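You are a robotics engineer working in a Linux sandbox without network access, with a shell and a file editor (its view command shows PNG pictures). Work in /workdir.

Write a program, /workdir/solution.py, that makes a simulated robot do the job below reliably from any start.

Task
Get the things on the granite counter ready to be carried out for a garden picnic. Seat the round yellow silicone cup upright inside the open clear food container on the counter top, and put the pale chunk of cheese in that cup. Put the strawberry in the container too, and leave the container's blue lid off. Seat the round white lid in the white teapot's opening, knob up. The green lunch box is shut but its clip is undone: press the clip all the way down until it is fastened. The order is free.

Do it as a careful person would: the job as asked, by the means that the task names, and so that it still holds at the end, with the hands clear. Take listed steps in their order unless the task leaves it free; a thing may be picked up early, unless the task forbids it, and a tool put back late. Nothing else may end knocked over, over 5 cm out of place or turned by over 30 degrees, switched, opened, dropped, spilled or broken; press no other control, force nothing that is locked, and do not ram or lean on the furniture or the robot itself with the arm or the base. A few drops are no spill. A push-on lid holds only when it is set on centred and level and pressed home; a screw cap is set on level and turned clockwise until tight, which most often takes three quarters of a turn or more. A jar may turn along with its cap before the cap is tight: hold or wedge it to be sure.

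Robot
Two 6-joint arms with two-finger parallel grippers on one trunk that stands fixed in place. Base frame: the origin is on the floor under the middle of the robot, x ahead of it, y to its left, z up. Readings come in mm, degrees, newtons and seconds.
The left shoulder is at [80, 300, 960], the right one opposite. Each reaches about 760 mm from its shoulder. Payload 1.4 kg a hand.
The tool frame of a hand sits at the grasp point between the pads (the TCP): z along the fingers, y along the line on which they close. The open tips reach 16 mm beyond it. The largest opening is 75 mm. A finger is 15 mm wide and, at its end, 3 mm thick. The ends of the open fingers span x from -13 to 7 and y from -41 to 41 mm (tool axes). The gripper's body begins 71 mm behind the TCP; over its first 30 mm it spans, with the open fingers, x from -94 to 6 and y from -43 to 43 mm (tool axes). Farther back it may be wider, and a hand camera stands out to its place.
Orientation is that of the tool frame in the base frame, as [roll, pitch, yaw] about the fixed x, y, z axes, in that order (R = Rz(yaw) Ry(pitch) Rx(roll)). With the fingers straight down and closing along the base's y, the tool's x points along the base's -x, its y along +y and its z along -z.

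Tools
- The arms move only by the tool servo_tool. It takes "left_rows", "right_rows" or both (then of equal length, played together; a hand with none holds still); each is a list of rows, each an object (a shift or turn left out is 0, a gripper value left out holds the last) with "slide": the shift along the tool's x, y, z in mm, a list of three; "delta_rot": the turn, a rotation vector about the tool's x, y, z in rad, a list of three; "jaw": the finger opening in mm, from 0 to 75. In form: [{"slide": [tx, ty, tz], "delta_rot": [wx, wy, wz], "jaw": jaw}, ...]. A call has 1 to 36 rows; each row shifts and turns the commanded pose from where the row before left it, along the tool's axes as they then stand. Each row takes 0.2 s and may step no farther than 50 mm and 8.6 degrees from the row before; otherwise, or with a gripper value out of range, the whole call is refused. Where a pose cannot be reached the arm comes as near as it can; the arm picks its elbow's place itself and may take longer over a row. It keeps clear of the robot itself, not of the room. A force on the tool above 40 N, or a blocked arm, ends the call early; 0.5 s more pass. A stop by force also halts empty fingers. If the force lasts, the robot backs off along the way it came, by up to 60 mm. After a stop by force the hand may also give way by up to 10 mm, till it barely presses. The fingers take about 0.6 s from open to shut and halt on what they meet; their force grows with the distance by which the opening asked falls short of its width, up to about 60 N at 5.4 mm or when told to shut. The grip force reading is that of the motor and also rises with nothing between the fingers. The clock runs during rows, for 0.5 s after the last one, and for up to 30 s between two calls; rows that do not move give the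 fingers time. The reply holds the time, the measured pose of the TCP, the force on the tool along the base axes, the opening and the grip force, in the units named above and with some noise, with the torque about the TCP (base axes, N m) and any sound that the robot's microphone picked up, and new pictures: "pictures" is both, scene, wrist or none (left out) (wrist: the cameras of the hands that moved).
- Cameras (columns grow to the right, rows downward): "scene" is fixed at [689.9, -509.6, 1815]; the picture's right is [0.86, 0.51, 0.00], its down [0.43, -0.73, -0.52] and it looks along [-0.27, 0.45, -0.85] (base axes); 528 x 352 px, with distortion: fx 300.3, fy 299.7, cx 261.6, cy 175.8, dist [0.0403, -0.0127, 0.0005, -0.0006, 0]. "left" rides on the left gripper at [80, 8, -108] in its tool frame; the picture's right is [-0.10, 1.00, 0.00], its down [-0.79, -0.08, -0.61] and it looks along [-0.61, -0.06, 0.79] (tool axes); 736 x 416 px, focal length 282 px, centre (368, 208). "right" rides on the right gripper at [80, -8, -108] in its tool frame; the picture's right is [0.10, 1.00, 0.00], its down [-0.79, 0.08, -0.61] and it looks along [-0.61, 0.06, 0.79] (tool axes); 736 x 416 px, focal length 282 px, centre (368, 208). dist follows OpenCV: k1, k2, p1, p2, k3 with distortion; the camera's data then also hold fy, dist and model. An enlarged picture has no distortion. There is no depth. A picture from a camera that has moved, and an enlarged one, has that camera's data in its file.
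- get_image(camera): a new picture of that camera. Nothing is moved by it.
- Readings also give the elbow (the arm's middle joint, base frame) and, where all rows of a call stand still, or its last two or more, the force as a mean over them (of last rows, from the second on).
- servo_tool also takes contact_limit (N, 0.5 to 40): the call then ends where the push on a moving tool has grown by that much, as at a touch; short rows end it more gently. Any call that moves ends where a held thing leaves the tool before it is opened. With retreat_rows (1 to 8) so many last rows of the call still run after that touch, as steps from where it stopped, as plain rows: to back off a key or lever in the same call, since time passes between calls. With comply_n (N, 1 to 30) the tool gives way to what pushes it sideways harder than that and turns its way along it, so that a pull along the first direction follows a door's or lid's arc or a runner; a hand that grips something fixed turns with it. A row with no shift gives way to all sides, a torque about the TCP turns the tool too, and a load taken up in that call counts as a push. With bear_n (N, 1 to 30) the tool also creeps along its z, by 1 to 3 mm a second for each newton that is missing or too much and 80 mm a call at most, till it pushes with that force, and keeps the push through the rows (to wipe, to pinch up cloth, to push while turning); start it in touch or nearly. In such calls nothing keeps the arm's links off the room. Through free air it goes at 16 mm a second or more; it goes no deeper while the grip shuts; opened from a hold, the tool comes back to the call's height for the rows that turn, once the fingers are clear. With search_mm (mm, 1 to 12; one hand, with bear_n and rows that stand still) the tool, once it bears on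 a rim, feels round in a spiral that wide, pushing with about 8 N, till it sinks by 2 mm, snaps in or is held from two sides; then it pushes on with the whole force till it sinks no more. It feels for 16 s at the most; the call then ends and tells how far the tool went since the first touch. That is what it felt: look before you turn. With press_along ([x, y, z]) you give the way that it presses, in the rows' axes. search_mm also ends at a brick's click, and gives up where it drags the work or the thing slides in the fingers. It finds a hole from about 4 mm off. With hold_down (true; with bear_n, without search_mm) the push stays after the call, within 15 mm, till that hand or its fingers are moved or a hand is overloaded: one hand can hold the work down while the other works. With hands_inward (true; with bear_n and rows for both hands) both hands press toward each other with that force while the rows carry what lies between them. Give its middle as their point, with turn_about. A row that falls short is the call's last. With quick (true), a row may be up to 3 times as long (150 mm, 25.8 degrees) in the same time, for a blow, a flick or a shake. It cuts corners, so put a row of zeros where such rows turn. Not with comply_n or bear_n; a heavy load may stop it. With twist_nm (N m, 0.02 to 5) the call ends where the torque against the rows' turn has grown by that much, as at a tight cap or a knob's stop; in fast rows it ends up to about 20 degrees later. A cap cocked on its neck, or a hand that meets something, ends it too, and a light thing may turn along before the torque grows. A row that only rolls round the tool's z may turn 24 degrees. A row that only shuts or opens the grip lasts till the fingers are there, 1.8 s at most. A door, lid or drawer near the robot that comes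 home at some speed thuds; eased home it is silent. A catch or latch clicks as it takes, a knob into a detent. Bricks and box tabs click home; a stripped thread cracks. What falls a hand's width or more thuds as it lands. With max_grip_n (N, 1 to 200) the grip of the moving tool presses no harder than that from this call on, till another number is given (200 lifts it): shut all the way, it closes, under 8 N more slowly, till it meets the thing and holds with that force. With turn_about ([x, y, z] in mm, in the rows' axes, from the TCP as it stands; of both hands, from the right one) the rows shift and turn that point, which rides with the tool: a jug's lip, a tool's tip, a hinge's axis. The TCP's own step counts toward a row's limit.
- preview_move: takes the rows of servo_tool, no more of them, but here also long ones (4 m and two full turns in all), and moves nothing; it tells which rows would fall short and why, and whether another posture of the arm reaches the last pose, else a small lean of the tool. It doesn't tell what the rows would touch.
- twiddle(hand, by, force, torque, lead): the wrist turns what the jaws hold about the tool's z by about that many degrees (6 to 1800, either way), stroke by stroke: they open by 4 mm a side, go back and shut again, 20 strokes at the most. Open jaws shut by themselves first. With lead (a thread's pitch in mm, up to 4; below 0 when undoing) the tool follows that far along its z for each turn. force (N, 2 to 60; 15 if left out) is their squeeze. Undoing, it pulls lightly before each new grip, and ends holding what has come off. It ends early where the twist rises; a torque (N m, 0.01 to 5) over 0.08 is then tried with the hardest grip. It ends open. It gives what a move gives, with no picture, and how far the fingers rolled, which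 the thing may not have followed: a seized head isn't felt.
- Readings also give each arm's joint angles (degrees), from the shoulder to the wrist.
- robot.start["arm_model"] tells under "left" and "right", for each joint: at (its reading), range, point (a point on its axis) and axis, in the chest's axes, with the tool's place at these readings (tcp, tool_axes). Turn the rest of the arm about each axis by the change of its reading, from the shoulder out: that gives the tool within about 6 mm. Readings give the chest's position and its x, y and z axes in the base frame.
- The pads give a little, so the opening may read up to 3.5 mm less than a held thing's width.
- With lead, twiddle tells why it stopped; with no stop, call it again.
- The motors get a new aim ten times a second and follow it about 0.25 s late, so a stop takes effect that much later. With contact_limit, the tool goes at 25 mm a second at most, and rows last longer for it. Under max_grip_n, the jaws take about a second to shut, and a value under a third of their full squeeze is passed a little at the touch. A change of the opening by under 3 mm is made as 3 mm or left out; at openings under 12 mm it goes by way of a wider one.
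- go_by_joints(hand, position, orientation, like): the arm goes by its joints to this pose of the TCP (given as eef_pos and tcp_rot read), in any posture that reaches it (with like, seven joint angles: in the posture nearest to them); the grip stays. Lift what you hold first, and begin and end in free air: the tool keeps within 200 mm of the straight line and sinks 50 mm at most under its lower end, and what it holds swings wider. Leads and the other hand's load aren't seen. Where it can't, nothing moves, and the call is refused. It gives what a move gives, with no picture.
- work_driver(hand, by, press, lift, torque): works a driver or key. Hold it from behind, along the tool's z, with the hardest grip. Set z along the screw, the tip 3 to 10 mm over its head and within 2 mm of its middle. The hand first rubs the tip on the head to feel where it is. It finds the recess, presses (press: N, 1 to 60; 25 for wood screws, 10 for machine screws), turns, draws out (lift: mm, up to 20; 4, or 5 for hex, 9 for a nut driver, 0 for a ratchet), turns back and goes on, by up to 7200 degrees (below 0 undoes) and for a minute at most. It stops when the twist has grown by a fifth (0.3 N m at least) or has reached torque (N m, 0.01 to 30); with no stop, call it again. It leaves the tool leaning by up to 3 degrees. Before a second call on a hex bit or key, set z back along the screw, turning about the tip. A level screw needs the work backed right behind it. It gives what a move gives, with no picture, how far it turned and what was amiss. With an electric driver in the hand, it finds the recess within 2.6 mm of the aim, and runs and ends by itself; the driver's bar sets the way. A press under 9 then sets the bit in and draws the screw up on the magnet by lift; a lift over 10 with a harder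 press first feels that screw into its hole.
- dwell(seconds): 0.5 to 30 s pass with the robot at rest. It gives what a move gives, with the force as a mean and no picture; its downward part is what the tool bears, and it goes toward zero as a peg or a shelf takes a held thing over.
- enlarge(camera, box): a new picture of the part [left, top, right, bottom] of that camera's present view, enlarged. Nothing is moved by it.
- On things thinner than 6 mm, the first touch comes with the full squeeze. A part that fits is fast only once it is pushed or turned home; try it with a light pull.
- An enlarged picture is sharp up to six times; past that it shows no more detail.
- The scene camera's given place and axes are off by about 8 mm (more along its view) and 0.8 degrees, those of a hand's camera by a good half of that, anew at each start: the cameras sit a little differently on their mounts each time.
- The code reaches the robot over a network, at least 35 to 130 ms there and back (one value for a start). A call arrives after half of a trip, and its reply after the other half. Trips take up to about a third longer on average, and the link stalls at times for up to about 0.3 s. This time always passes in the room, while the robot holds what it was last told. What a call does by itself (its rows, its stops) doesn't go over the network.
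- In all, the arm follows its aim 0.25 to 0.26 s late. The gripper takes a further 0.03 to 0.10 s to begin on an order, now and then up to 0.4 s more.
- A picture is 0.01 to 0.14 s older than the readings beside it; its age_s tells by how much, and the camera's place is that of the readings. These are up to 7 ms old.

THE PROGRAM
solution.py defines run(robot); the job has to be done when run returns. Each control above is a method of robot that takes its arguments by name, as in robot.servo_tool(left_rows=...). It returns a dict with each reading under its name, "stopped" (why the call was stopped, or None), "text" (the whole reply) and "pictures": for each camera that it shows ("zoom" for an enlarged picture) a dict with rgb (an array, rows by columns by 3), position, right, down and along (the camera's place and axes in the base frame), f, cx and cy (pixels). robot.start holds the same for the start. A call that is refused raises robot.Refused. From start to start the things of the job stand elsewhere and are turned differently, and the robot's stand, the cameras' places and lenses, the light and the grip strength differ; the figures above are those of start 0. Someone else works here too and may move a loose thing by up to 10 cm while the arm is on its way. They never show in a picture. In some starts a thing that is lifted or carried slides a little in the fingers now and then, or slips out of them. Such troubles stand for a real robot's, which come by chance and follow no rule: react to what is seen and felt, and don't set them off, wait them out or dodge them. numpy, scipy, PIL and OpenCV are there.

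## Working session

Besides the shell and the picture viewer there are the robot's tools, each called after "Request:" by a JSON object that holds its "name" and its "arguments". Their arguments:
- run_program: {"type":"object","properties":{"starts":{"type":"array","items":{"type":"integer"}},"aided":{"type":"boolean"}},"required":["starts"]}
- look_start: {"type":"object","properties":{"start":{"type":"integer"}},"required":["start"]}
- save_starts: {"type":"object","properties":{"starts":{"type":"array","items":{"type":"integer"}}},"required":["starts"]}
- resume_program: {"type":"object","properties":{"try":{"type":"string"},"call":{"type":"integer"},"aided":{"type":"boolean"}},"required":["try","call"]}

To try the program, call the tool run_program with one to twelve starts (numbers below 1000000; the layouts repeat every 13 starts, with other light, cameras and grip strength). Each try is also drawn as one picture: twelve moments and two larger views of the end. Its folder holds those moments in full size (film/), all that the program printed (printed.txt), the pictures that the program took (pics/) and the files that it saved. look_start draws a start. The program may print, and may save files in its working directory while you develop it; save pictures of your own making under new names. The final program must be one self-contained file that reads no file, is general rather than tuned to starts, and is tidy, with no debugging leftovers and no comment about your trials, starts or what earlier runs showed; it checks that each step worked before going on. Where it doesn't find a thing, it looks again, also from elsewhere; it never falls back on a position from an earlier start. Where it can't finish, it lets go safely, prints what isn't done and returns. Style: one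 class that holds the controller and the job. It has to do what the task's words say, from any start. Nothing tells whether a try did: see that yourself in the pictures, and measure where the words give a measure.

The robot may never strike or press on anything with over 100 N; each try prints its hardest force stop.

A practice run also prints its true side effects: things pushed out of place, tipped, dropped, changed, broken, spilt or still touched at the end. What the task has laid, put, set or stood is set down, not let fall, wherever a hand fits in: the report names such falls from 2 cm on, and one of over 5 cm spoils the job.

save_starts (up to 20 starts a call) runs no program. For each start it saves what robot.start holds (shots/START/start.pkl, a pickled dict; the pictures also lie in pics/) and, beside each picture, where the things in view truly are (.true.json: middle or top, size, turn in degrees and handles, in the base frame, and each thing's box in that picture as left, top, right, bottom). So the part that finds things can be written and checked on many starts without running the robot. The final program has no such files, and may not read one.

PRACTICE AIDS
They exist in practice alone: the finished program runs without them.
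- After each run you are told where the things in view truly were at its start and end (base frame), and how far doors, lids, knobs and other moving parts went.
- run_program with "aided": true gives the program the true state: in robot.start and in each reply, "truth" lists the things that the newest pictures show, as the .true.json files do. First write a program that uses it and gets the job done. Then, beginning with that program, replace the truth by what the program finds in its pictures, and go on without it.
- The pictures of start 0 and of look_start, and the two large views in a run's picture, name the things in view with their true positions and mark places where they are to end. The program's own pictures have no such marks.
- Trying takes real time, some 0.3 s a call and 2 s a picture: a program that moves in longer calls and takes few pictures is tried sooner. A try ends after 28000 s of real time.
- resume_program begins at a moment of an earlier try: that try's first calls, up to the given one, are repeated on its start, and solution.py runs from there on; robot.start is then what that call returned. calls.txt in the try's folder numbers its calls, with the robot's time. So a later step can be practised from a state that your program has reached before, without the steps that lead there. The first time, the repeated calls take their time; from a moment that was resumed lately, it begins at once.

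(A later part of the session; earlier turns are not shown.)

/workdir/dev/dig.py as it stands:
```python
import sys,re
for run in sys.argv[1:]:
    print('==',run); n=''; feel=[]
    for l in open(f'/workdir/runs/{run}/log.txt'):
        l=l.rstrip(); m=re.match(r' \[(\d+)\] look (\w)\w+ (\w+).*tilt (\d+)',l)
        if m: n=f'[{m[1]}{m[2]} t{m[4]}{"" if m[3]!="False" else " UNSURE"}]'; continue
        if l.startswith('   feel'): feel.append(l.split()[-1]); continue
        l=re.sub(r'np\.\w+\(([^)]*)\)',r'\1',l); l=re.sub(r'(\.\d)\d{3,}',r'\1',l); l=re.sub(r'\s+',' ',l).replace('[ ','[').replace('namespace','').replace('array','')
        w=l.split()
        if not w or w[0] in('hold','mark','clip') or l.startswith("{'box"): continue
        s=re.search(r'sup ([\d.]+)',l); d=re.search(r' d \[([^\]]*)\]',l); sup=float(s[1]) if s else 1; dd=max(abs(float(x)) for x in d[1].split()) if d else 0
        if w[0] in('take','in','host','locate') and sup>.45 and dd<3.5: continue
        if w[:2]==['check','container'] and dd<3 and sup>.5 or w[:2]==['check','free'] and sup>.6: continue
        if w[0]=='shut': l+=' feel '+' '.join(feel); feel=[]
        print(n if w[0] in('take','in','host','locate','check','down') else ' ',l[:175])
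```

```bash
cd /workdir && sed -n 830,1230p dev/core.py
```

```text
        view.shows = {
            'box': ramp(-warm, .03, .12) * ramp(gold, .15, .35),
            'cup': ramp(gold, .55, .85) * ramp(-abs(warm - .2), -.4, -.25),
            'berry': ramp(warm, .2, .45) * ramp(warm - gold, .1, .3),
            'cheese': ramp(pale, .08, .16) * ramp(-pale, -.5, -.38) * ramp(warm, -.14, -.08),
            'teapot': grey * ramp(light, -.4, 0), 'lid': grey * ramp(light, 0, .2), 'container': grey}

    @staticmethod
    def light_on_granite(view, tint):
        """The smooth part of a tint that comes from the light, judged at the spots known to be granite."""
        H = plane_to_picture(view)
        spots, values = mapped(np.linalg.inv(H), view.granite), sample(blur(tint, 3), view.granite[None])[0]
        low, high = np.percentile(spots, (2, 98), axis=0)

        def terms(places):
            x, y = np.moveaxis((np.clip(places, low, high) - (low + high) / 2) / 200, -1, 0)
            return np.stack([np.ones_like(x), x, y, x * x, x * y, y * y], -1)

        A, weight = terms(spots), np.ones(len(spots))
        for _ in range(8):
            field = np.linalg.solve((A.T * weight) @ A + .3 * np.eye(6), (A.T * weight) @ values)
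            miss = values - A @ field
            weight = 1 / (1 + (miss / np.where(miss > 0, .02, .05)) ** 2)
        return cv2.warpPerspective((terms(CELLS) @ field).astype(np.float32), H @ COARSE, tint.shape[::-1],
                                   borderMode=cv2.BORDER_REPLICATE)

    def evidence(self, views, name, heights):
        """A map of how much of a thing's colour the views show at these heights."""
        total, count = 0, .5
        for view in views:
            for height in heights:
                flat, grain = self.flatten(view, blur(view.shows[name], 1.2), COARSE, COARSE_SIZE, height)
                total, count = total + flat * (grain < 14) / len(heights), count + (grain < 14) / len(heights)
        return (total / count).astype(np.float32)

    def likely_places(self, views, name, near=None, within=130):
        """The places, best first, where a blob of the thing's colour and size stands."""
        thing = THINGS[name]
        x, y = CELLS[..., 0], CELLS[..., 1]
        r = np.hypot(*np.mgrid[-38:39, -38:39]) * COARSE[0, 0]
        disc, ring = r <= thing.radius, abs(r - 1.5 * thing.radius - 12) < 10
        score = cv2.filter2D(self.evidence(views, name, thing.heights), -1, disc / disc.sum() - .7 * ring / ring.sum())
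        allowed = x > self.edge + thing.radius / 2
        if near is not None:
            allowed &= np.hypot(x - near[0], y - near[1]) < within
        for other, at in self.at.items():
            if other != name and near is None:
                allowed &= np.hypot(x - at[0], y - at[1]) > .7 * (THINGS[other].radius + thing.radius)
        peaks = allowed & (score > .08) & (score == ndimage.maximum_filter(score, 9))
        return np.c_[x[peaks], y[peaks]][np.argsort(-score[peaks])[:3]]

    @staticmethod
    def contour(view, points, most):
        """Spots along a hull's outline, each as a blend of two of its points, with their outward normals."""
        u = project(view, points)
        i = cv2.convexHull(u.astype(np.float32), returnPoints=False)[:, 0]
        j = np.roll(i, -1)
        side = u[j] - u[i]
        length = norm(side) + 1e-9
        start = np.r_[0, np.cumsum(length)]
        s = np.linspace(0, start[-1], int(np.clip(start[-1] / 3, 16, most)), endpoint=False)
        k = np.searchsorted(start, s, 'right') - 1
        part = ((s - start[k]) / length[k])[:, None]
        return lambda p: p[i[k]] * (1 - part) + p[j[k]] * part, side[k, ::-1] * [1, -1] / length[k, None]

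    def scan(self, views, name, place):
        """The pose near a rough place at which a thing's outline meets the strongest edges."""
        thing = THINGS[name]
        step = 2 + thing.radius / 15
        shifts = np.c_[np.mgrid[-6:7, -6:7].reshape(2, -1).T * step, np.zeros(169)]
        scores = np.zeros((len(thing.yaws), len(shifts)))
        for view in views:
            depth = (np.r_[place, TOP] - view.p) @ view.C[:, 2]
            if depth < thing.radius:
                continue
            across = max(1.5, step * view.K[0, 0] / depth)
            cue = blur(view.cues[thing.cue], across / 2)
            for score, yaw in zip(scores, thing.yaws):
                points = placed(thing.hull, standing(*place, yaw))
                spots, normal = self.contour(view, points, 48)
                u = project(view, spots(points) + shifts[:, None])
                inner, outer = u - across * normal, u + across * normal
                clear = np.minimum(*(sample(view.clear[thing.cue], w) for w in (inner, outer))) > 250
                score += (np.clip(sample(cue, inner) - sample(cue, outer), -.3, .7) * clear).mean(1)
        k, i = np.unravel_index(scores.argmax(), scores.shape)
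        return standing(*place + shifts[i, :2], thing.yaws[k])

    def hidden(self, view, name, spots):
        """Which spots of a thing lie behind other things."""
        way = view.p - spots
        rays = spots[:, None] + (way / norm(way)[:, None])[:, None] * np.arange(3, min(norm(way).min(), 180), 2)[:, None]
        return self.room(rays, (name, 'counter')).min(1, initial=1) < 0

    def outline(self, view, name, points, search):
        """Seek the edges of a thing's outline in a view, up to so many mm from where its hull's points put them."""
        cue = THINGS[name].cue
        depth = (points - view.p) @ view.C[:, 2]
        if depth.min() < 15:
            return None
        spots, normal = self.contour(view, points, 120)
        on = project(view, spots(points))
        reach = np.clip(np.ceil(search * view.K[0, 0] / depth.mean()), 2, 60)
        t = np.arange(-reach - 2, reach + 2.01, .5)
        probes = on[:, None] + normal[:, None] * t[:, None]
        windows = np.lib.stride_tricks.sliding_window_view
        clear = windows(sample(view.clear[cue], probes) > 250, 9, 1).all(2)
        clear &= ~self.hidden(view, name, spots(points))[:, None]
        drop = windows(sample(view.cues[cue], probes), 9, 1) @ (np.array([.3, .6, 1, .8, 0, -.8, -1, -.6, -.3]) / 2.7) * clear
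        t = t[4:-4]
        best = np.clip((drop * (1 - .3 * (t / reach) ** 2)).argmax(1), 1, len(t) - 2)
        a, b, c = (drop[np.arange(len(on)), best + d] for d in (-1, 0, 1))
        offset = t[best] + .25 * np.clip((c - a) / np.maximum(2 * b - a - c, 1e-6), -1, 1)
        weight = np.minimum(b / .6, 1) * (b >= np.maximum(a, c)) * (b > .2)
        return SimpleNamespace(view=view, spots=spots, normal=normal, edge=on + normal * offset[:, None],
                               weight=weight, open=clear[:, len(t) // 2],
                               near=abs(offset) < 1 + 1.2 * view.K[0, 0] / depth.mean())

    def fit(self, views, name, shape, count, searches):
        """Fit a thing's hull shape(x), whose `count` values scatter by 1 about 0, to its outlines.

        Gives x, the share of the outline that is borne out, and how much of it shows.
        """
        x = np.zeros(count)
        for search in searches + (3,):
            lines = [line for line in (self.outline(view, name, shape(x), search) for view in views)
                     if line and line.open.sum() > 3]
            if not lines:
                return x, 0.0, 0.0

            def misfit(y):
                points = shape(y)
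                return np.concatenate([
                    ((project(n.view, n.spots(points)) - n.edge) * n.normal).sum(1) * n.weight for n in lines] + [y])

            x = optimize.least_squares(misfit, x, loss='cauchy', f_scale=max(.7, search / 4), max_nfev=12).x
        support = sum((n.weight * n.near * n.open).sum() for n in lines) / sum(n.open.sum() for n in lines)
        return x, support, sum(n.open.mean() for n in lines)

    def refine(self, views, name, at, searches=(8, 4), rise=0, tilt=0):
        """A thing's pose near `at`, with so much freedom to rise and tilt, and how well its outline bears that out."""
        thing = THINGS[name]
        spread = np.array([30, 30, rise, tilt, tilt, 30 * thing.core.any()])
        loose = np.diag(spread)[spread > 0]
        x, support, shown = self.fit(views, name, lambda x: placed(thing.hull, at + x @ loose), len(loose), searches)
        return at + x @ loose, support * (shown > .3)

    def find(self, views, name, near=None):
        """Where a thing stands, or None, and how well its outline bears that out."""
        rise = 0 if any(view.sure for view in views) else 10
        tries = [self.refine(views, name, near, rise=rise)] if near is not None else []
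        if not tries or tries[0][1] < .55:
            for place in self.likely_places(views, name, near):
                at, support = self.refine(views, name, self.scan(views, name, place), (10, 5), rise)
                if near is None:
                    shares = [self.filled(view, name, at) for view in views if (at[:3] - view.p) @ view.C[:, 2] > 30]
                    tries.append((at, support * ramp(np.median([share for share in shares if share] or 0), .1, .4)))
                elif norm(at[:2] - near[:2]) > 8:
                    at[5] = near[5] + ((at[5] - near[5] + 90) % 180 - 90) * THINGS[name].core.any()
                    tries.append((at, support - .1))
        return max(tries, key=lambda fit: fit[1], default=(None, 0.0))

    def leaning_cup(self, views, at):
        """The pose near `at` that fits the cup best if it may lean any way."""
        starts = [at + np.r_[turn(2, heading)[:2, :2] @ [0, 5], 10, turn(2, heading)[:2, :2] @ [25, 0], 0] for heading in range(0, 360, 45)]
        return max((self.refine(views, 'cup', start, rise=6, tilt=10) for start in [at] + starts), key=lambda fit: fit[1])

    @staticmethod
    def silhouette(view, name, at):
        """The pixels of a view that a thing at this pose covers."""
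        area, points = np.zeros_like(view.free), placed(THINGS[name].hull, at)
        points = points[(points - view.p) @ view.C[:, 2] > 5]
        if len(points):
            cv2.fillConvexPoly(area, cv2.convexHull(project(view, points).astype(np.int32)), 1)
        return area > 0

    def filled(self, view, name, at):
        """The share of a thing's silhouette that shows its colour."""
        area = self.silhouette(view, name, at) & (view.free > 0)
        return view.shows[name][area].sum() / (area.sum() + 20)

    def beside(self, view, name, at):
        """A view in which no white thing's edges are sought where a thing at this pose shows."""
        clear = view.clear['cool'] * ~self.silhouette(view, name, at)
        return SimpleNamespace(**{**vars(view), 'clear': {**view.clear, 'cool': clear}})

    def teapot_yaw(self, views, at):
        """The heading of the teapot's handle."""
        yaws = np.arange(0, 360, 3.0)
        points = THINGS['teapot'].extras[:, :3] @ flip(turn(2, yaws)) + at[:3]
        total, count = 0, 1e-6
        for view in views:
            u = project(view, points)
            seen = sample(view.free * ~self.silhouette(view, 'teapot', at), u) > 250
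            total, count = total + (sample(view.shows['teapot'], u) - .4) * seen, count + seen
        turned = (yaws - self.at['teapot'][5] + 180) % 360 - 180 if 'teapot' in self.at else 0
        return yaws[np.argmax((total / (count + 1)).sum(1) - np.minimum((turned / 25) ** 2, 4))]

    def survey(self):
        """Raise the hands, learn the cameras' seats, map the counter and find everything on it."""
        views = []
        for hand in SIDE:
            p, _ = self.reading(hand)
            self.line(hand, np.array([300, p[1], 1010]), aimed(0, 5))
            self.swing(hand, self.mirrored(hand, PARK))
        for hand in SIDE:
            self.swing(hand, self.mirrored(hand, SURVEY[0]))
            shots = []
            for opening in (75, 36):
                self.jaws(hand, opening)
                shots.append((self.snap(hand), self.gap(hand)))
            self.calibrate(hand, shots)
            views.append(self.view_of(hand, shots[-1][0]))
            for posture in SURVEY[1:]:
                self.swing(hand, self.mirrored(hand, posture), jaw=12)
                views.append(self.view_of(hand, self.snap(hand)))
            self.swing(hand, self.mirrored(hand, PARK))
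        views = self.map_counter(views)
        for name in THINGS:
            at, support = self.find(views, name)
            if support > .3:
                self.note(name, at, views)

    def within(self, name, host):
        """Whether a thing's middle is over the hollow of another."""
        if name == host or name not in self.at or host not in self.at:
            return False
        thing, at = THINGS[host], self.at[host]
        offset = abs((self.at[name][:2] - at[:2]) @ turn(2, at[5])[:2, :2]) - thing.core
        return norm(offset.clip(0)) < {'container': 18, 'cup': 12, 'teapot': 55}.get(host, 0)

    @contextmanager
    def without(self, name):
        """Plan as if a thing had left its place with all that is in it."""
        everything = self.at
        self.at = {other: at for other, at in everything.items() if other != name and not self.within(other, name)}
        yield
        self.at = everything

    def outermost(self, name):
        return 'container' if self.within(name, 'container') else name

    def note(self, name, at, views=()):
        """Take down where a thing is now; what is in the container has gone along, and may have shifted in it."""
        if name == 'container':
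            for other in [other for other in ('berry', 'cup', 'cheese') if self.within(other, name)]:
                spun = (at[5] - self.at[name][5] + 90) % 180 - 90
                self.at[other][:3] = at[:3] + turn(2, spun) @ (self.at[other][:3] - self.at[name][:3])
                self.at[other][5] += spun
                if norm(at[:2] - self.at[name][:2]) > 8:
                    self.doubted.add(other)
        if name == 'teapot' and views and (name not in self.at or norm(at[:2] - self.at[name][:2]) > 8):
            at[5] = self.teapot_yaw(views, at)
        self.at[name] = at
        self.doubted.discard(name)

    def views_of(self, target, distance, steep):
        """More and more views of a spot, each from another side."""
        views, used = [], []
        for _ in range(3):
            hand, p, R, heading = self.vantage(target, distance, steep, used)
            self.go(hand, p, R)
            views.append(self.look(hand))
            used.append(heading)
            yield views

    def locate(self, name):
        """Find a thing anew: near where it was, from more and more sides, then all over the counter."""
        if name in self.at:
            near = standing(*self.at[name][[0, 1, 5]], FLOOR * self.within(name, 'container'))
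            for views in self.views_of(near[:3] + 25 * UP, 260, 55):
                at, support = self.find(views, name, near)
                self.debug('locate', name, at, support)
                if support > .5:
                    return self.note(name, at, views)
            del self.at[name]
        views = []
        for hand in SIDE:
            self.park(OTHER[hand])
            for posture in SURVEY:
                self.travel(hand, self.mirrored(hand, posture))
                views.append(self.look(hand))
        at, support = self.find(views, name)
        if support < .3:
            raise Trouble(f'the {name} was not found')
        self.note(name, at, views)

    def make_sure(self, *names):
        for name in names:
            if name in self.doubted or name not in self.at:
                self.locate(name)

    # ------------------------------------------------------ taking and putting

    def turnings(self, name, at, step=10):
        """The poses that a thing at `at` may be taken to have: any yaw, if it is round."""
        yaws = [at[5]] if THINGS[name].core.any() else range(0, 360, step)
        return np.array([np.r_[at[:5], yaw] for yaw in yaws])

    def goals(self, name, count):
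        """Poses at which a thing may be let go where the job wants it, and what speaks against each."""
        how = HANDLING[name]
        u = self.chance.uniform(-1, 1, (count, 6))
        local = np.mean(how.spots, 1) + np.ptp(how.spots, axis=1) * u[:, :3] / 2
        if name == 'berry':
            local[:, 0] = np.sign(local[:, 0]) * 16 + .6 * local[:, 0]
        poses = np.c_[placed(local, self.at[how.host]), u[:, 3:] * [how.lean, how.lean, 180]]
        poses[:, 2] += poses[:, 2] - placed(THINGS[name].hull, poses)[..., 2].min(1)
        cost = (local[:, 2] - how.spots[2][0]) / (4 if name == 'cup' else 10) + (u[:, 3:5] ** 2).sum(1) * how.lean / 15
        if how.host == 'container':
            cost += self.own_risk(name, poses)
        if name == 'cup' and 'berry' in self.at:
            cost += 3 * np.exp((42 - norm(poses[:, :2] - self.at['berry'][:2])) / 3)
        if name == 'berry':
            cost += self.crowding(poses)
        return poses[cost < cost.min() + 6], cost[cost < cost.min() + 6]

    def crowding(self, berries):
        """How hard the berry, at each of these poses, makes it to get the cup in beside it."""
        if 'cup' not in self.at or self.within('cup', 'container'):
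            return 0
        how = HANDLING['cup']
        cups, cost = self.goals('cup', 700)
        cost += np.min([self.stances(hand, 'cup', how.pinch, cups, how.narrow).risk.min(1) for hand in SIDE], 0).clip(0, 20)
        return (cost - cost.min() + 3 * np.exp((42 - norm(berries[:, None, :2] - cups[:, :2])) / 3)).min(1)

    def free_spots(self, name, yaws=(-180, 180), count=150):
        """Poses on the front part of the counter at which there is room for a thing."""
        low = [self.edge + THINGS[name].radius + 22, -400, TOP + 2, 0, 0, yaws[0]]
        poses = self.chance.uniform(low, [self.edge + 200, 400, TOP + 2, 0, 0, yaws[1]], (count, 6))
        return poses[self.room(placed(THINGS[name].rough, poses), (name, 'counter')).min(1) > 25]

    def plan(self, name, goals, cost, sliding=False):
        """The least risky hand and pinch to take a thing to one of these goals."""
        how, takes, plans = HANDLING[name], self.turnings(name, self.at[name]), []
        stages = [takes[0] + (goals - takes[0]) * part for part in (.25, .5, .75)] if sliding else []
        for hand in SIDE:
            take = self.stances(hand, name, how.pinch, takes, how.wide).risk
            with self.without(name):
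                put = self.stances(hand, name, how.pinch, goals, how.narrow).risk + np.reshape(cost, (-1, 1))
                for poses in stages:
                    put += self.stances(hand, name, how.pinch, poses, 0).risk / 2 + self.own_risk(name, poses)[:, None]
            risk = take.min(0) + put.min(0)
            k = risk.argmin()
            plans.append(SimpleNamespace(risk=risk[k], hand=hand, pinch=k, yaw=takes[take[:, k].argmin(), 5],
                                         goal=goals[put[:, k].argmin()]))
        return min(plans, key=lambda plan: plan.risk)

    def relay(self, name, goals, cost):
        """The risk of taking a thing to its goal in two legs, and the spot on the counter between them."""
        how, spots = HANDLING[name], self.free_spots(name)
        poses = np.vstack([self.turnings(name, spot, 20) for spot in spots])
        first, second = [], []
        for hand in SIDE:
            take = self.stances(hand, name, how.pinch, self.turnings(name, self.at[name]), how.wide).risk.min(0)
            put = (self.stances(hand, name, how.pinch, goals, how.narrow).risk + cost[:, None]).min(0)
            there = self.stances(hand, name, how.pinch, poses, how.wide).risk.reshape(len(spots), -1, len(put)).min(1)
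            first.append((take + there).min(1))
            second.append((there + put).min(1))
        risk = np.min(first, 0) + np.min(second, 0) + norm(spots[:, :2] - self.at[name][:2]) / 400
        return risk.min(), spots[risk.argmin()]

    def confirm(self, hand, name, at, trust):
        """The pose of a thing about to be gripped, as the hand's camera shows it; a shift under `trust` is followed."""
        view = self.look(hand)
        seen, support = self.find([view], name, at)
        self.debug('take', name, seen, support, at, view)
        if support > .4 and norm(seen[:2] - at[:2]) < trust:
            return seen
        if support > .5 and view.sure and norm(seen[:2] - at[:2]) < 12:
            return seen
        hidden = self.hidden(view, name, placed(THINGS[name].rough, at)).mean() > .4
        if support > .5 and view.sure or not hidden and self.filled(view, name, at) < .3:
            raise Trouble(f'the {name} is not where it was')
        return at

    def grip(self, name, plan):
        """Go for a thing, watching it all the way, and shut the fingers on it."""
        how, hand, k = HANDLING[name], plan.hand, plan.pinch
        at = np.r_[self.at[name][:5], plan.yaw]
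        width = how.pinch.width[k]

        def grasp():
            return placed(how.pinch.p[k], at)[0], axes_of(at) @ how.pinch.R[k]

        self.go(hand, *self.hover(hand, *grasp(), 70), width + how.wide)
        for trust in (12, 6):
            if self.sighted(hand):
                at = self.confirm(hand, name, at, trust)
            self.reach(hand, *self.nodded(hand, *grasp(), 28), 2.5)
        if self.mend(hand, grasp()[0], 1.5, 5) > 10:
            raise Trouble(f'something is in the way of the {name}')
        if self.sighted(hand):
            at = self.confirm(hand, name, at, 6)
            self.mend(hand, grasp()[0], 2.5, 5)
        p, R = self.pose(hand)
        self.shut(hand, how.squeeze, width)
        place = (at[:3] - p) @ R
        place[1] = -how.pinch.p[k] @ how.pinch.R[k][:, 1]
        self.held = SimpleNamespace(name=name, hand=hand, place=place, axes=R.T @ axes_of(at), width=width, support=0,
                                    out=how.pinch.out[k] @ how.pinch.R[k], down=-UP @ R * [1, 0, 1])
        self.debug('shut', name)
```

```bash
cd /workdir && sed -n 1230,1625p dev/core.py
```

```text
        self.debug('shut', name)
        if not self.feels_held():
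            self.held = None
            self.jaws(hand, width + how.wide)
            raise Trouble(f'the fingers missed the {name}')

    def shut(self, hand, squeeze, width):
        """Close the fingers with a force; on what bears none, only a little under its width, till they feel it."""
        if squeeze:
            self.jaws(hand, 0, max_grip_n=squeeze)
            return
        for dent in (1.3, 2.2, 3.1):
            self.jaws(hand, width + 8, max_grip_n=200)
            self.jaws(hand, width - dent)
            if self.grip_force(hand) > .8:
                return

    def grip_force(self, hand):
        return np.mean([self.robot.servo_tool(**{hand + '_rows': [{}]})[hand + '_gripper_force'] for _ in range(3)])

    def feels_held(self):
        held = self.held
        if not HANDLING[held.name].squeeze:
            return self.reply[held.hand + '_gripper_force'] > .45 or self.grip_force(held.hand) > .22
        return max(held.width - 10, .6) < self.gap(held.hand) < held.width + 10

    def held_at(self):
        p, R = self.pose(self.held.hand)
        return pose_of(p + R @ self.held.place, R @ self.held.axes)

    def take(self, name, plan):
        """Grip a thing and lift it."""
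        self.grip(name, plan)
        hand, at = plan.hand, self.at.pop(name)
        self.lift(hand, (66 if at[2] - TOP > 1 else 36) * UP)
        if not self.sighted(hand):
            self.line(hand, *self.hover(hand, *self.pose(hand), 35))
        self.check_hold(self.look(hand))

    def check_hold(self, view):
        """Make sure that the thing is still in the fingers, and see whether it has slid or turned in them."""
        held, thing = self.held, THINGS[self.held.name]
        if not self.feels_held():
            raise Trouble(f'the {held.name} slipped out of the fingers')
        if view is None:
            return
        p, R = self.pose(held.hand)
        across = np.array([.83, 0, .56])
        slip = held.down / norm(held.down) if held.down @ across > .6 else across
        ways = np.array([[*3 * slip, 0, 0, 0, 0], [0, 0, 0, 0, 4, 0, 0], [0, 0, 0, 0, 0, 0, .1], [*2 * turn(1, 90) @ slip, 0, 0, 0, 0],
                         [0, 1, 0, 0, 0, 0, 0], [0, 0, 0, 2, 0, 0, 0], [0, 0, 0, 0, 0, 2, 0]])
        ways = ways[{'berry': [0], 'cheese': [0, 1], 'cup': [0, 1, 2], 'lid': [0, 1, 3, 4, 5, 6]}[held.name]]

        def hold(change):
            S, pads = spin(change[3:6]), np.array([0, 0, 8])
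            return pads + S @ (held.place - pads) + change[:3], S @ held.axes

        def hull(change):
            place, axes = hold(change)
            return (thing.hull @ axes.T + place) * [1, 1 - change[6], 1] @ R.T + p

        fits = []
        for slid in (0, 3, 6):
            x, support, shown = self.fit([view], held.name, lambda x: hull(x @ ways + slid * ways[0]), len(ways), (8, 4))
            fits.append((support * (shown > .45) - .02 * slid, x @ ways + slid * ways[0]))
        support, change = max(fits, key=lambda fit: fit[0])
        was = self.held_at(); print('   hold', np.round(change, 2))  #dev
        unmoved = self.fit([view], held.name, lambda x: hull(0 * change), 1, ())[1]
        if support > max(.4, min(held.support - .05, unmoved + .15)):
            held.place, held.axes = hold(change)
            held.support = support
        self.debug('in hand', held.name, self.held_at(), support, was, view)

    def put(self, goals, cost, host=None, checked=False):
        """Set the held thing down at the best of these goals; tells False if their host has to be found anew first."""
        held, hand, how = self.held, self.held.hand, HANDLING[self.held.name]
        pinch = SimpleNamespace(p=-(held.place @ held.axes)[None], R=held.axes.T[None], out=(held.out @ held.axes)[None],
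                                width=np.array([self.gap(hand)]))
        risk = self.stances(hand, held.name, pinch, goals, how.narrow).risk[:, 0] + cost
        if risk.min() > 25:
            raise Trouble(f'there is no room to set the {held.name} down')
        goal = goals[risk.argmin()].copy()
        anchor = host and self.outermost(host)
        base = self.at.get(anchor)
        over = self.at[host][2] + how.over - goal[2] if host else 30
        easing = host == 'teapot'
        print('   put risk', risk.min(), host and (goal[:3] - base[:3]) @ axes_of(base))  #dev

        def stance(height):
            R = axes_of(goal) @ held.axes.T
            return self.nodded(hand, goal[:3] - R @ held.place, R, height)

        def back_off():
            self.lift(hand, (stance(over + 5)[0] - self.pose(hand)[0]) * UP)
            return False

        self.go(hand, *self.hover(hand, *stance(over), 15))
        for first, height in ((True, over), (False, over), (False, .45 * over)):
            if not first:
                self.reach(hand, *stance(height), 2.5)
            view = self.look(hand) if self.sighted(hand) else None
            self.check_hold(view)
            seen, support = self.find([self.beside(view, held.name, self.held_at())], anchor, base) if view and host else (base, 0)
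            self.debug('host', anchor or held.name, seen, support, base, view)
            shift = norm(seen[:2] - base[:2]) + abs(seen[5] - base[5]) if support > .4 else np.inf
            if shift < (12 if first or view and view.sure else 6):
                if shift > 4 or not view.sure:
                    goal[:3], base = seen[:3] + turn(2, seen[5] - base[5]) @ (goal[:3] - base[:3]), seen
            elif host and first and not checked or support > .5 and view.sure:
                return back_off()
        self.reach(hand, *stance(height), 2)
        if self.mend(hand, stance(10 * easing)[0], 1.2, 5) > 12 and host or easing and not self.ease_in(hand, goal[2]):
            return back_off()
        self.debug('down', held.name, self.held_at(), 0, goal)
        self.release(self.at[host][2] + how.rest - TOP if host else 0)
        return True

    def ease_in(self, hand, level):
        """Circle the lid under the soft arm's light push till its plug drops in; tells False if nothing bears it."""
        angle = np.arange(0, 961, 20)
        size = np.interp(angle, (0, 240, 780, 960), (0, 1, 1, 0))
        for along, across, down in ((4.5, 8.5, 30), (7.5, 12, 3)):
            p, R = self.reading(hand)
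            circling = np.c_[along * size * np.cos(np.radians(angle)), across * size * np.sin(np.radians(angle)), 0 * size - down]
            way = np.vstack([np.linspace([0, 0, 0], circling[0], 9), circling])
            self.follow(hand, p + way @ turn(2, self.posture(hand)[0]).T, [R] * len(way))
            sunk = level - self.held_at()[2]
            print('   sunk', sunk)  #dev
            if sunk > -1.5:
                break
        return sunk < 12

    def release(self, height):
        """Open the fingers and draw them off the thing, which then rests at this height."""
        held, hand, at = self.held, self.held.hand, self.held_at()
        R = self.pose(hand)[1]
        self.held = None
        self.note(held.name, standing(*at[[0, 1, 5]], height))
        self.play(hand, [{'jaw': min(self.gap(hand) + HANDLING[held.name].narrow, 75)}, {}, {}, {}])
        self.lift(hand, 22 * R @ held.out)
        self.lift(hand, 40 * UP)

    def slide_container(self, goals, cost):
        """Pinch the container's wall and lead it, barely off the counter, to the best of these goals."""
        plan = self.plan('container', goals, cost, sliding=True)
        print('slide', plan)  #dev
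        if plan.risk > 25:
            raise Trouble('there is no room to move the container')
        self.grip('container', plan)
        R = axes_of(plan.goal) @ self.held.axes.T
        self.line(plan.hand, plan.goal[:3] - R @ self.held.place, R, 7)
        self.mend(plan.hand, plan.goal[:3] - R @ self.held.place, 4, 5)
        self.release(0)
        self.locate('container')

    def recover(self):
        """After trouble: set down what is still in the fingers, and get the hands up."""
        for _ in range(2):
            try:
                if self.held and self.held.name == 'container':
                    self.release(0)
                elif self.held and self.feels_held():
                    spots = self.free_spots(self.held.name, count=6000)
                    self.put(spots, norm(spots[:, :2] - self.held_at()[:2]) / 100)
                elif self.held:
                    self.at[self.held.name], self.held = standing(*self.held_at()[[0, 1, 5]]), None
                for hand in SIDE:
                    self.lift(hand, (TOP + 90 - self.pose(hand)[0][2]) * UP)
                return
            except (Trouble, self.robot.Refused):
                pass
        if self.held:
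            self.release(0)

    # ------------------------------------------------------------ the loose things

    def arrived(self, name):
        """Look whether a thing is as the job wants it."""
        how = HANDLING[name]
        if name == 'lid':
            return self.lid_seated()
        for views in self.views_of(self.at[how.host][:3] + 25 * UP, 190, 62):
            at, support = self.find(views, 'container', self.at['container'])
            self.debug('check', 'container', at, support)
            if support > .5:
                self.note('container', at)
            else:
                self.doubted.add('container')
            if name == 'cheese':
                at = np.r_[self.at['cup'][:3] + how.rest * UP, 0, 0, self.at[name][5]]
                self.debug('check', name, at, 0, None, views[-1])
                if self.filled(views[-1], name, at) > .45:
                    self.note(name, at)
                    return True
                continue
            at, support = self.find(views, name, standing(*self.at[name][[0, 1, 5]], how.rest))
            self.debug('check', name, at, support, None, views[-1])
            if name == 'cup' and at is not None and support < .85:
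                free, better = self.leaning_cup(views, at)
                self.debug('check free', name, free, better)
                if norm(free[3:5]) > 10 and better > support + .15:
                    at, support = free, better
            if support > .65 - .05 * len(views) or name == 'berry' and support > .3 and self.filled(views[-1], name, at) > .5:
                self.note(name, at)
                if not self.within(name, 'container'):
                    at[2] = TOP
                    return False
                return not at[3:5].any() and (name != 'berry' or self.crowding(at[None]) < 20)
        return False

    def lid_seated(self):
        """Look from two or three sides whether the lid lies level and deep in the teapot's opening."""
        pot = self.at['teapot']
        seat = np.r_[pot[:3] + HANDLING['lid'].rest * UP, 0, 0, 0]
        for views in self.views_of(seat[:3] + 10 * UP, 200, 20):
            seen, support = self.refine(views[-1:], 'teapot', pot, rise=5)
            self.debug('check', 'teapot', seen, support)
            if support > .35:
                views[-1].p = views[-1].p + pot[:3] - seen[:3]
            if len(views) > 1:
                at, support = self.refine(views, 'lid', seat, (6, 4), rise=3, tilt=5)
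                self.debug('check', 'lid', at, support, seat, views[-1])
                if support > .4 and abs(at[2] - seat[2]) < 3.5 and norm(at[3:5]) < len(views):
                    self.note('lid', seat)
                    return True
        if support > .4 and at[2] > seat[2] - 4:
            self.note('lid', at)
        return False

    def draw_container_near(self):
        """Where the container stands too far off to reach into, slide it nearer."""
        at = self.at['container'].copy()

        def span(poses):
            return np.min([norm(poses[..., :2] - shoulder[:2]) for shoulder in SHOULDER.values()], 0)

        if span(at) > 640:
            spots = self.free_spots('container', (at[5] - 25, at[5] + 25), 600)
            self.home = at if self.home is None else self.home
            self.slide_container(spots, ((span(spots) - 500).clip(0) / 40) ** 2 + norm(spots[:, :2] - at[:2]) / 60)

    def return_container(self):
        """Slide the container back, if it was drawn near."""
        if self.home is None:
            return
        self.make_sure('container')

        def astray():
            off = (self.at['container'] - self.home)[[0, 1, 5]]
            return norm(off[:2]) > 35 or abs((off[2] + 90) % 180 - 90) > 20

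        if astray():
            u = self.chance.uniform(-1, 1, (100, 6)) * [15, 15, 0, 0, 0, 10]
            self.home[5] += 180 * round((self.at['container'][5] - self.home[5]) / 180)
            self.slide_container(self.home + u + [0, 0, 2, 0, 0, 0], norm(u) / 20)
        if astray():
            raise Trouble('the container did not follow')

    def bring(self, name):
        """One go at getting a thing to where the job wants it."""
        host = HANDLING[name].host
        self.make_sure(self.outermost(host), host)
        if name in self.doubted and name in self.at and norm(self.at[name][:2] - self.at[host][:2]) < 110 and self.arrived(name):
            return
        self.make_sure(name)
        if self.outermost(host) == 'container':
            self.draw_container_near()
            self.make_sure(host)
        goals = self.goals(name, 2500 if name == 'cup' else 1000)
        plan = self.plan(name, *goals)
        print(name, plan)  #dev
        if plan.risk > 5:
            risk, spot = self.relay(name, *goals)
            print('relay', risk, spot)  #dev
            if risk + 2 < plan.risk:
                self.take(name, self.plan(name, self.turnings(name, spot), 0))
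                self.put(self.turnings(name, spot), 0)
                plan = self.plan(name, *goals)
                print(name, plan)  #dev
        if plan.risk > 30:
            raise Trouble(f'the {name} cannot be reached')
        self.take(name, plan)
        for checked in (False, True, True):
            if self.put(*self.goals(name, 6000), host, checked):
                break
            self.locate(self.outermost(host))
            self.make_sure(host)
        else:
            raise Trouble(f'the {host} keeps moving')
        if not self.arrived(name):
            raise Trouble(f'the {name} did not stay where it was put')

    # ---------------------------------------------------------------- the clip

    def clip_way(self, R):
        """The tool's places that lead the lower finger from over the open clip into the corner of its thumb tab."""
        x, y, _, _, _, yaw = self.at['box']
        angles, lifts = np.array([[0, 0, 0, 12, 24, 36, 48, 60, 72, 80, 83], [62, 30, 14, 14, 14, 14, 15, 15, 15, 13, 11]])
        tips = np.einsum('nij,nj->ni', turn(1, -angles), np.c_[np.full(11, -22.5), np.zeros(11), lifts]) + [-71.6, 0, 54]
        finger = np.array([3, -np.sign(R[2, 1]) * 37.7, 15.5])
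        return tips @ turn(2, yaw % 180 - 90).T + [x, y, TOP] - R @ finger, finger

    def clip_stance(self):
        """The hand and its axes for the clip: one finger presses the tab, the other keeps the box from tipping."""
        choices = []
        for hand in SIDE:
            for side in (1, -1):
                R = aimed(self.at['box'][5] % 180 - 90, 38, 90 * side) @ turn(1, -14.5)
                way = self.clip_way(R)[0]
                axes = np.tile(R, (len(way), 1, 1))
                room = np.minimum(*self.clearance(hand, way, axes, 73, ('box',))).min()
                q, slack = self.slack(hand, way, axes)
                choices.append((min(slack.min(), 20) + min(room, 20) - abs(q[0, 5] - self.posture(hand)[5]) / 50, hand, R))
        return max(choices, key=lambda choice: choice[0])[1:]

    def fasten_clip(self):
        """One go at the clip: lead its tab down, then press, harder each time, and listen for the click."""
        if self.clicks:
            return
        self.make_sure('box')
        hand, R = self.clip_stance()
        self.jaws(hand, 73, max_grip_n=200)
        self.go(hand, *self.raised(hand, self.clip_way(R)[0][1], R, 25, 10))
        at, support = self.find([self.look(hand)], 'box', self.at['box'])
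        self.debug('clip', 'box', at, support)
        if support < .4 or norm(at[:2] - self.at['box'][:2]) > 15:
            raise Trouble('the box is not where it was')
        self.note('box', at)
        way, finger = self.clip_way(R)
        self.line(hand, way[1], R)
        self.follow(hand, *self.order_for(hand, way[2:-2], np.tile(R, (len(way) - 4, 1, 1))))
        for p in way[-2:]:
            self.line(hand, p, R)
        for _ in range(2):
            if not self.clicks and norm(self.pose(hand)[0] - way[-1]) < 14:
                self.press(hand, finger, turn(2, at[5] % 180 - 90) @ [.26 + 2.2 / self.firmness, 0, -1], self.firmness)
                print('   press', self.firmness, self.pose(hand)[0] - way[-1], self.clicks)  #dev
                self.firmness = min(self.firmness + 12, 63)
        self.line(hand, self.pose(hand)[0] + [-12, 0, 45], R)
        self.play(hand, [{}] * 2)
        if not self.clicks:
            raise Trouble('it did not click')

    def press(self, hand, point, direction, force):
        """Push with a force at a point of the tool for a moment, by asking the soft joints to go beyond it and back."""
        q = self.posture(hand)
        p, R = links(hand, q + np.vstack([np.zeros(6), np.eye(6) * .1]))[4:]
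        spots = p + R @ point
        strain = np.degrees((spots[1:] - spots[0]) @ direction / np.radians(100) / STIFFNESS)
        rise = np.r_[np.linspace(0, 23, 7), 23, 12 + force / 1.8, force]
        forces = np.r_[rise, rise[::-1]]
        with suppress(Trouble):
            self.play(hand, self.rows(*links(hand, q + np.outer(forces, strain))[4:]), quick=True)

    # ----------------------------------------------------------------- the job

    def insist(self, things, step, goes):
        """Try a step till it works; gives what was wrong the last time if it never does."""
        for _ in range(goes):
            try:
                return step()
            except (Trouble, self.robot.Refused) as trouble:
                reason = str(trouble)
            print('TROUBLE', reason)  #dev
            self.recover()
            self.doubted.update(things)
        return reason

    def do_job(self):
        try:
            self.survey()
        except (Trouble, self.robot.Refused) as trouble:
            print(f'Nothing is done: {trouble}.')
            return
        self.mark('surveyed'); print({k: a[[0, 1, 5]] for k, a in self.at.items()})
        undone = {}
        for name in ('lid', 'berry', 'cup', 'cheese'):
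            host = HANDLING[name].host
            undone[f'the {name} is not in the {host}'] = self.insist((name, host), lambda: self.bring(name), 6)
            self.mark(name)
        undone['the container is not back in its place'] = self.insist(('container',), self.return_container, 3)
        self.clicks = 0
        undone['the clip is not fastened'] = self.insist(('box',), self.fasten_clip, 4)
        for hand in SIDE:
            undone[f'the {hand} hand is not clear'] = self.insist((), lambda: self.park(hand), 2)
        for what, why in undone.items():
            if why:
                print(f'Not done: {what} ({why}).')


def run(robot):
    Picnic(robot).do_job()
```

```bash
cd /workdir && cat dev/lab.py dev/full_wrapper.py dev/rel.py dev/make.py; python3 dev/dig.py 061_start61 | head -120
```

```text
import pickle,time
from core import *
np.set_printoptions(suppress=True,precision=1,linewidth=190)
class Rec:
    def __init__(s,robot): s.robot=robot; s.start=robot.start; s.Refused=robot.Refused; s.n=0; s.log=[]
    def __getattr__(s,name):
        def f(**kw):
            s.n+=1; r=getattr(s.robot,name)(**kw); s.log.append((s.n,name,kw,{k:v for k,v in r.items() if k!='pictures'})); return r
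        return f
class Lab(Picnic):
    def __init__(s,robot,state=None):
        super().__init__(Rec(robot)); s.views=[]
        if state:
            d=pickle.load(open(state,"rb")); s.robot.n=d.pop('n'); s.__dict__.update(d)
            s.at={k:(standing(*a) if len(a)==3 else a) for k,a in s.at.items()}; s.__dict__.pop('load',0); s.__dict__.pop('base',0)
    def mark(s,name):
        d={k:v for k,v in s.__dict__.items() if k not in('robot','views','reply')}; d['n']=s.robot.n
        pickle.dump(d,open(name+'.pkl','wb')); print('mark',name,'call',s.robot.n)
    def look(s,hand):
        p0,R0=s.pose(hand); v=super().look(hand); p,R=s.pose(hand); s.keepview(v)
        print(f' [{s.robot.n}] look',hand,v.sure and len(v.granite),'moved',p-p0,'at',p,'tilt',int(np.degrees(np.arccos(-R[2,2]))))
        return v
    def keepview(s,v):
        d=dict(v.__dict__); [d.pop(k,None) for k in('cues','shows','grey','clear')]
        d.update(n=s.robot.n,poses={h:s.pose(h) for h in SIDE},gaps={h:s.gap(h) for h in SIDE},at={k:a.copy() for k,a in s.at.items()},white=s.white.get(v.hand),held=s.held and dict(s.held.__dict__))
        s.views.append(d)
    def zoom(s,v,X,rad):
        u=project(v,np.array(X,float)); H,W=v.rgb.shape[:2]; r=v.K[0,0]*rad/((X-v.p)@v.C[:,2])
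        box=[int(max(0,u[0]-r*W/H)),int(max(0,u[1]-r)),int(min(W,u[0]+r*W/H)),int(min(H,u[1]+r))]
        try: P=s.robot.enlarge(camera=v.hand,box=box)['pictures']['zoom']
        except Exception as e: print('zoom',box,e); return
        pr,Rr=s.reading(v.hand); pt,Rt=s.pose(v.hand)
        z=SimpleNamespace(hand=v.hand,rgb=P['rgb'],p=v.p,C=v.C,K=np.array([[P['f'],0,P['cx']-.5],[0,P['f'],P['cy']-.5],[0,0,1]]),zoom=True,raw={k:P[k] for k in P if k!='rgb'})
        s.keepview(z); return z
    def tell(s,hand,tag='',want=None):
        r=s.reply; p,R=s.pose(hand)
        print(f' [{s.robot.n}] {tag} p',p,'' if want is None else f'err {p-want[0]} {unspin(R@want[1].T)}','F',np.array(r[hand+'_force']),'gap',r[hand+'_finger_gap'],r[hand+'_gripper_force'],r['stopped'] or '',[l for l in r['text'].split('\n') if any(w in l for w in('ound','click','thud','reach'))] or '')
    def truth(s,*names):
        for a in s.robot.log[-1][3].get('truth',[]):
            if a['name'] in names: print('   truth',a['name'],a['centre'],a.get('yaw',''),a.get('tilt',''),a.get('now',''))
    def say(s,hand,tag,start):
        r=s.robot.get_image(camera=hand) if 'truth' in s.robot.start else {}
        print('  ',tag,s.pose(hand)[0]-start,np.array(s.reply[hand+'_force']),s.gap(hand),s.reply[hand+'_gripper_force'],s.clicks,[(a['now'] if 'now' in a else (a['centre'][0],a['tilt'])) for a in r.get('truth',[]) if a['name'] in('lunch box clip','lunch box')])
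    def debug(s,tag,name,at=None,support=None,was=None,view=None):
        if was is None: was=s.at.get(name)
        if tag=='down' and 'truth' in s.robot.start: s.keepview(s.view_of(s.held.hand,s.snap(s.held.hand)))
        T=[a for a in s.robot.log[-1][3].get('truth',[]) if a['name']==NAME[name]]
        r=s.reply; mid=None if at is None else placed(np.array([0,0,THINGS[name].hull[:,2].max()/2 if name!='lid' else 20]),at)[0]
        print(f'   {tag} {name}',*(() if at is None else (mid,at[3:],'d',(at-was)[:3] if was is not None else '',f'sup {support or 0:.2f}')),*(() if view is None or at is None else (f'fill {s.filled(view,name,at):.2f}',)),*(('gap',s.gap(s.held.hand),r[s.held.hand+'_gripper_force']) if s.held else ()),*(('TRUE',np.array(T[0]['centre']),T[0]['yaw'],T[0]['tilt']) if T else ()))
    def play(s,hand,rows,**kw):
        try: ok=super().play(hand,rows,**kw)
        except Trouble: print(f' [{s.robot.n}] !!',s.reply['stopped'],np.array(s.reply[hand+'_force'])); raise
        ex=[l[:140] for l in s.reply['text'].split('\n') if not any(l.startswith(w) for w in ('t:','left','right','chest','stops so','taken'))]
        if ex or not ok: print(f' [{s.robot.n}] !!',s.reply['stopped'],ex,np.array(s.reply[hand+'_force']))
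        return ok
    def survey(s):
        if not s.at: super().survey()
    def done(s): pickle.dump((s.views,s.robot.log),open('log.pkl','wb'))
def gaze(cam,target,roll=0,hand='left'):
    d=np.array(target,float)-cam; az=np.degrees(np.arctan2(d[1],d[0])); t=np.degrees(np.arctan2(norm(d[:2]),-d[2]))
    R=aimed(az,t)@turn(2,roll)@turn(1,38-12); return np.array(cam)-R@[80,8*SIDE[hand],-108],R
NAME={'box':'lunch box','cup':'muffin cup','berry':'strawberry','cheese':'parmesan chunk','teapot':'teapot','lid':'teapot lid','container':'food container'}
import sys
sys.path.insert(0,'/workdir/dev')
from lab import *
def run(robot):
    out=sys.stdout; sys.stdout=open('log.txt','w',buffering=1)
    c=Lab(robot); t=time.process_time()
    try: c.do_job()
    except BaseException:
        import traceback; traceback.print_exc(file=sys.stdout); raise
    finally:
        c.done(); print('END calls',c.robot.n,'cpu',int(time.process_time()-t)); sys.stdout.close(); sys.stdout=out
        print(''.join(l for l in open('log.txt') if l.startswith(('TROUBLE','Not','END')))[:600])
from lab import *
import sys,glob
# truth round each release of a thing
name=sys.argv[1]
for f in sorted(sum([glob.glob(f'/workdir/runs/{r}/log.pkl') for r in sys.argv[2:]],[])):
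    V,L=pickle.load(open(f,'rb'))
    for a,b in zip(V,V[1:]):
        if a['held'] and a['held']['name']==name and not b['held']:
            n=a['n']; h=a['hand']; s=''
            for m,nm,kw,r in L[n-1:n+4]:
                T={t['name']:t for t in r.get('truth',[])}; t=T.get(NAME[name])
                if m==n: c0=np.array(t['centre']) if t else 0; s+=f"z{c0[2] if t else 0:.0f} "
                if t and m>n: s+=f" [g{r.get(h+'_finger_gap',0):.0f} {(np.array(t['centre'])-c0).astype(int)} t{t['tilt']}]".replace('  ',' ')
            p,R=a['poses'][h]
            print(f.split('/')[3][:3]+f.split('/')[3][9:],n,f'tilt{tilt_of(R):.0f}',s)
"""core.py -> solution.py without the development lines"""
L=[l for l in open('/workdir/dev/core.py') if not (l.rstrip().endswith('#dev') or l.lstrip().startswith(('self.debug(','self.mark(')))]
s=''.join(L); compile(s,'s','exec'); assert 'debug' not in s and '#dev' not in s
open('/workdir/solution.py','w').write(s); print(len(L),'lines; longest',max(map(len,L)))
== 061_start61
  lid (risk=3.4, hand='right', pinch=34, yaw=340.0, goal=([792.6, -276.6, 1024.5, 0. , -0. , 2.2]))
   shut lid gap 18.8 27.0 TRUE [496. -270. 934.] 43.0 0 feel 
   put risk 0.9 [0. 0. 110.5]
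[46r t45]  host teapot [792.6 -276.6 972.9] [0. 0. 291.] d [0. 0. 0.] sup 0.00 gap 18.8 26.8 TRUE [787. -275. 973.] -67.0 0
[46r t45]  host teapot [792.6 -276.6 972.9] [0. 0. 291.] d [0. 0. 0.] sup 0.00 gap 18.8 26.9 TRUE [787. -275. 973.] -67.0 0
   sunk 1.8
[46r t45]  down lid [796.5 -276.1 1042.6] [-0.1 -4.7 1.8] d [5.5 0.5 -1.8] sup 0.00 gap 18.8 27.0 TRUE [790. -278. 1044.] 66.0 4
[59r t66]  check teapot [793.1 -275.7 973.5] [0. 0. 291.] d [0.5 0.9 0.6] sup 0.52 TRUE [787. -274. 973.] -68.0 0
[61r t60]  check teapot [793.6 -276.3 972.4] [0. 0. 291.] d [1. 0.3 -0.5] sup 0.56 TRUE [787. -274. 973.] -68.0 0
[61r t60]  check lid [795.1 -277.2 1042.9] [0.7 -0.2 0. ] d [2.5 -0.3 -0.1] sup 0.71 fill 0.95 TRUE [791. -278. 1043.] 66.0 0
  berry (risk=4.0, hand='right', pinch=12, yaw=20.0, goal=([545.9, -18.8, 928.9, 7.3, 3.2, 15.7]))
   shut berry gap 25.1 0.0 TRUE [470. 9. 928.] -108.0 23 feel 
  TROUBLE the fingers missed the berry
[93r t34]  check berry [471. 6.7 929.6] [0. 0. 0.] d [-0.9 0.4 4. ] sup 0.94 fill 0.88 TRUE [470. 9. 928.] -108.0 23
  berry (risk=3.4, hand='right', pinch=16, yaw=30.0, goal=([551.7, -13.5, 932.3, 8.7, 9.8, 21.1]))
   shut berry gap 25.1 0.1 TRUE [470. 9. 928.] -108.0 23 feel 
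  TROUBLE the fingers missed the berry
  berry (risk=3.7, hand='right', pinch=14, yaw=30.0, goal=([551.2, -14.7, 921.8, 7.6, 8.8, 12.2]))
   shut berry gap 25.1 0.0 TRUE [470. 9. 928.] -108.0 23 feel 
  TROUBLE the fingers missed the berry
  berry (risk=3.4, hand='right', pinch=11, yaw=190.0, goal=([548.8, -17.9, 931.7, 9.2, -2.8, -171.7]))
   shut berry gap 25.1 0.1 TRUE [470. 10. 928.] -107.0 23 feel 
  TROUBLE the berry slipped out of the fingers
  berry (risk=4.6, hand='right', pinch=16, yaw=30.0, goal=([553. , -17. , 931.8, -0.4, 6.1, 28.7]))
   shut berry gap 25.1 0.1 TRUE [469. 11. 928.] -107.0 23 feel 
  TROUBLE the berry slipped out of the fingers
  berry (risk=4.4, hand='right', pinch=17, yaw=210.0, goal=([615.4, -17.6, 926.4, -6.5, -7.3, -157.5]))
   shut berry gap 25.1 0.4 TRUE [469. 12. 928.] -109.0 23 feel 
  TROUBLE the berry slipped out of the fingers
  cup (risk=1.9, hand='left', pinch=17, yaw=220.0, goal=([594. , -25.5, 925. , 0.5, 1.1, -164.1]))
   shut cup gap 4.0 5.5 TRUE [601. 91. 932.] 70.0 6 feel 
[301l t47]  in hand cup [596.3 95.4 968.2] [2.9 0.7 -137.6] d [-4.5 1.9 4.9] sup 0.94 fill 0.74 gap 4.0 5.6 TRUE [600. 91. 966.] 70.0 7
   put risk 2.5 [15.8 -1.2 12.4]
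[306l t52]  host container [576.7 -24.8 942.8] [0. 0. 3.2] d [-0.3 0.8 0. ] sup 0.00 fill 0.49 gap 4.0 4.7 TRUE [575. -25. 943.] -179.0 0
[311l t49]  down cup [594.5 -27.2 940.6] [-1.1 5.3 -147.8] d [0.2 -1.2 -1. ] sup 0.00 gap 4.0 4.8 TRUE [594. -34. 940.] 58.0 4
[323l t34]  check cup [596.6 -34. 933.2] [0. 0. -147.9] d [2. -7.4 0. ] sup 0.69 fill 0.87 TRUE [594. -35. 934.] 58.0 0
  cheese (risk=1.4, hand='right', pinch=54, yaw=112.2, goal=([595.2, -35.1, 939.8, -1.8, -2.6, 89.9]))
   shut cheese gap 38.0 3.7 TRUE [549. -132. 927.] 112.0 0 feel 
   put risk 1.3 [20. -10.8 25.6]
[345r t48]  down cheese [598.6 -34.2 950.8] [-3. -1.1 92.1] d [0.1 -0.1 -1.7] sup 0.00 gap 38.0 2.9 TRUE [594. -33. 951.] 90.0 3
[358r t34]  check cheese [596.4 -34.3 949. ] [0. 0. 92.] d [-2.3 0.9 0. ] sup 0.00 fill 0.93 TRUE [593. -33. 948.] 92.0 14
   press 27 [1.5 -0.2 0.8] 0
   [368] !! stopped in row 11 (left hand): the arm was blocked (hand on something outside); the commanded pose is now the measured one [-4.7 -0.4 2.6]
   press 39 [3.1 -0.1 -0.9] 1
  Not done: the berry is not in the container (the berry slipped out of the fingers).
  END calls 371 cpu 70
```

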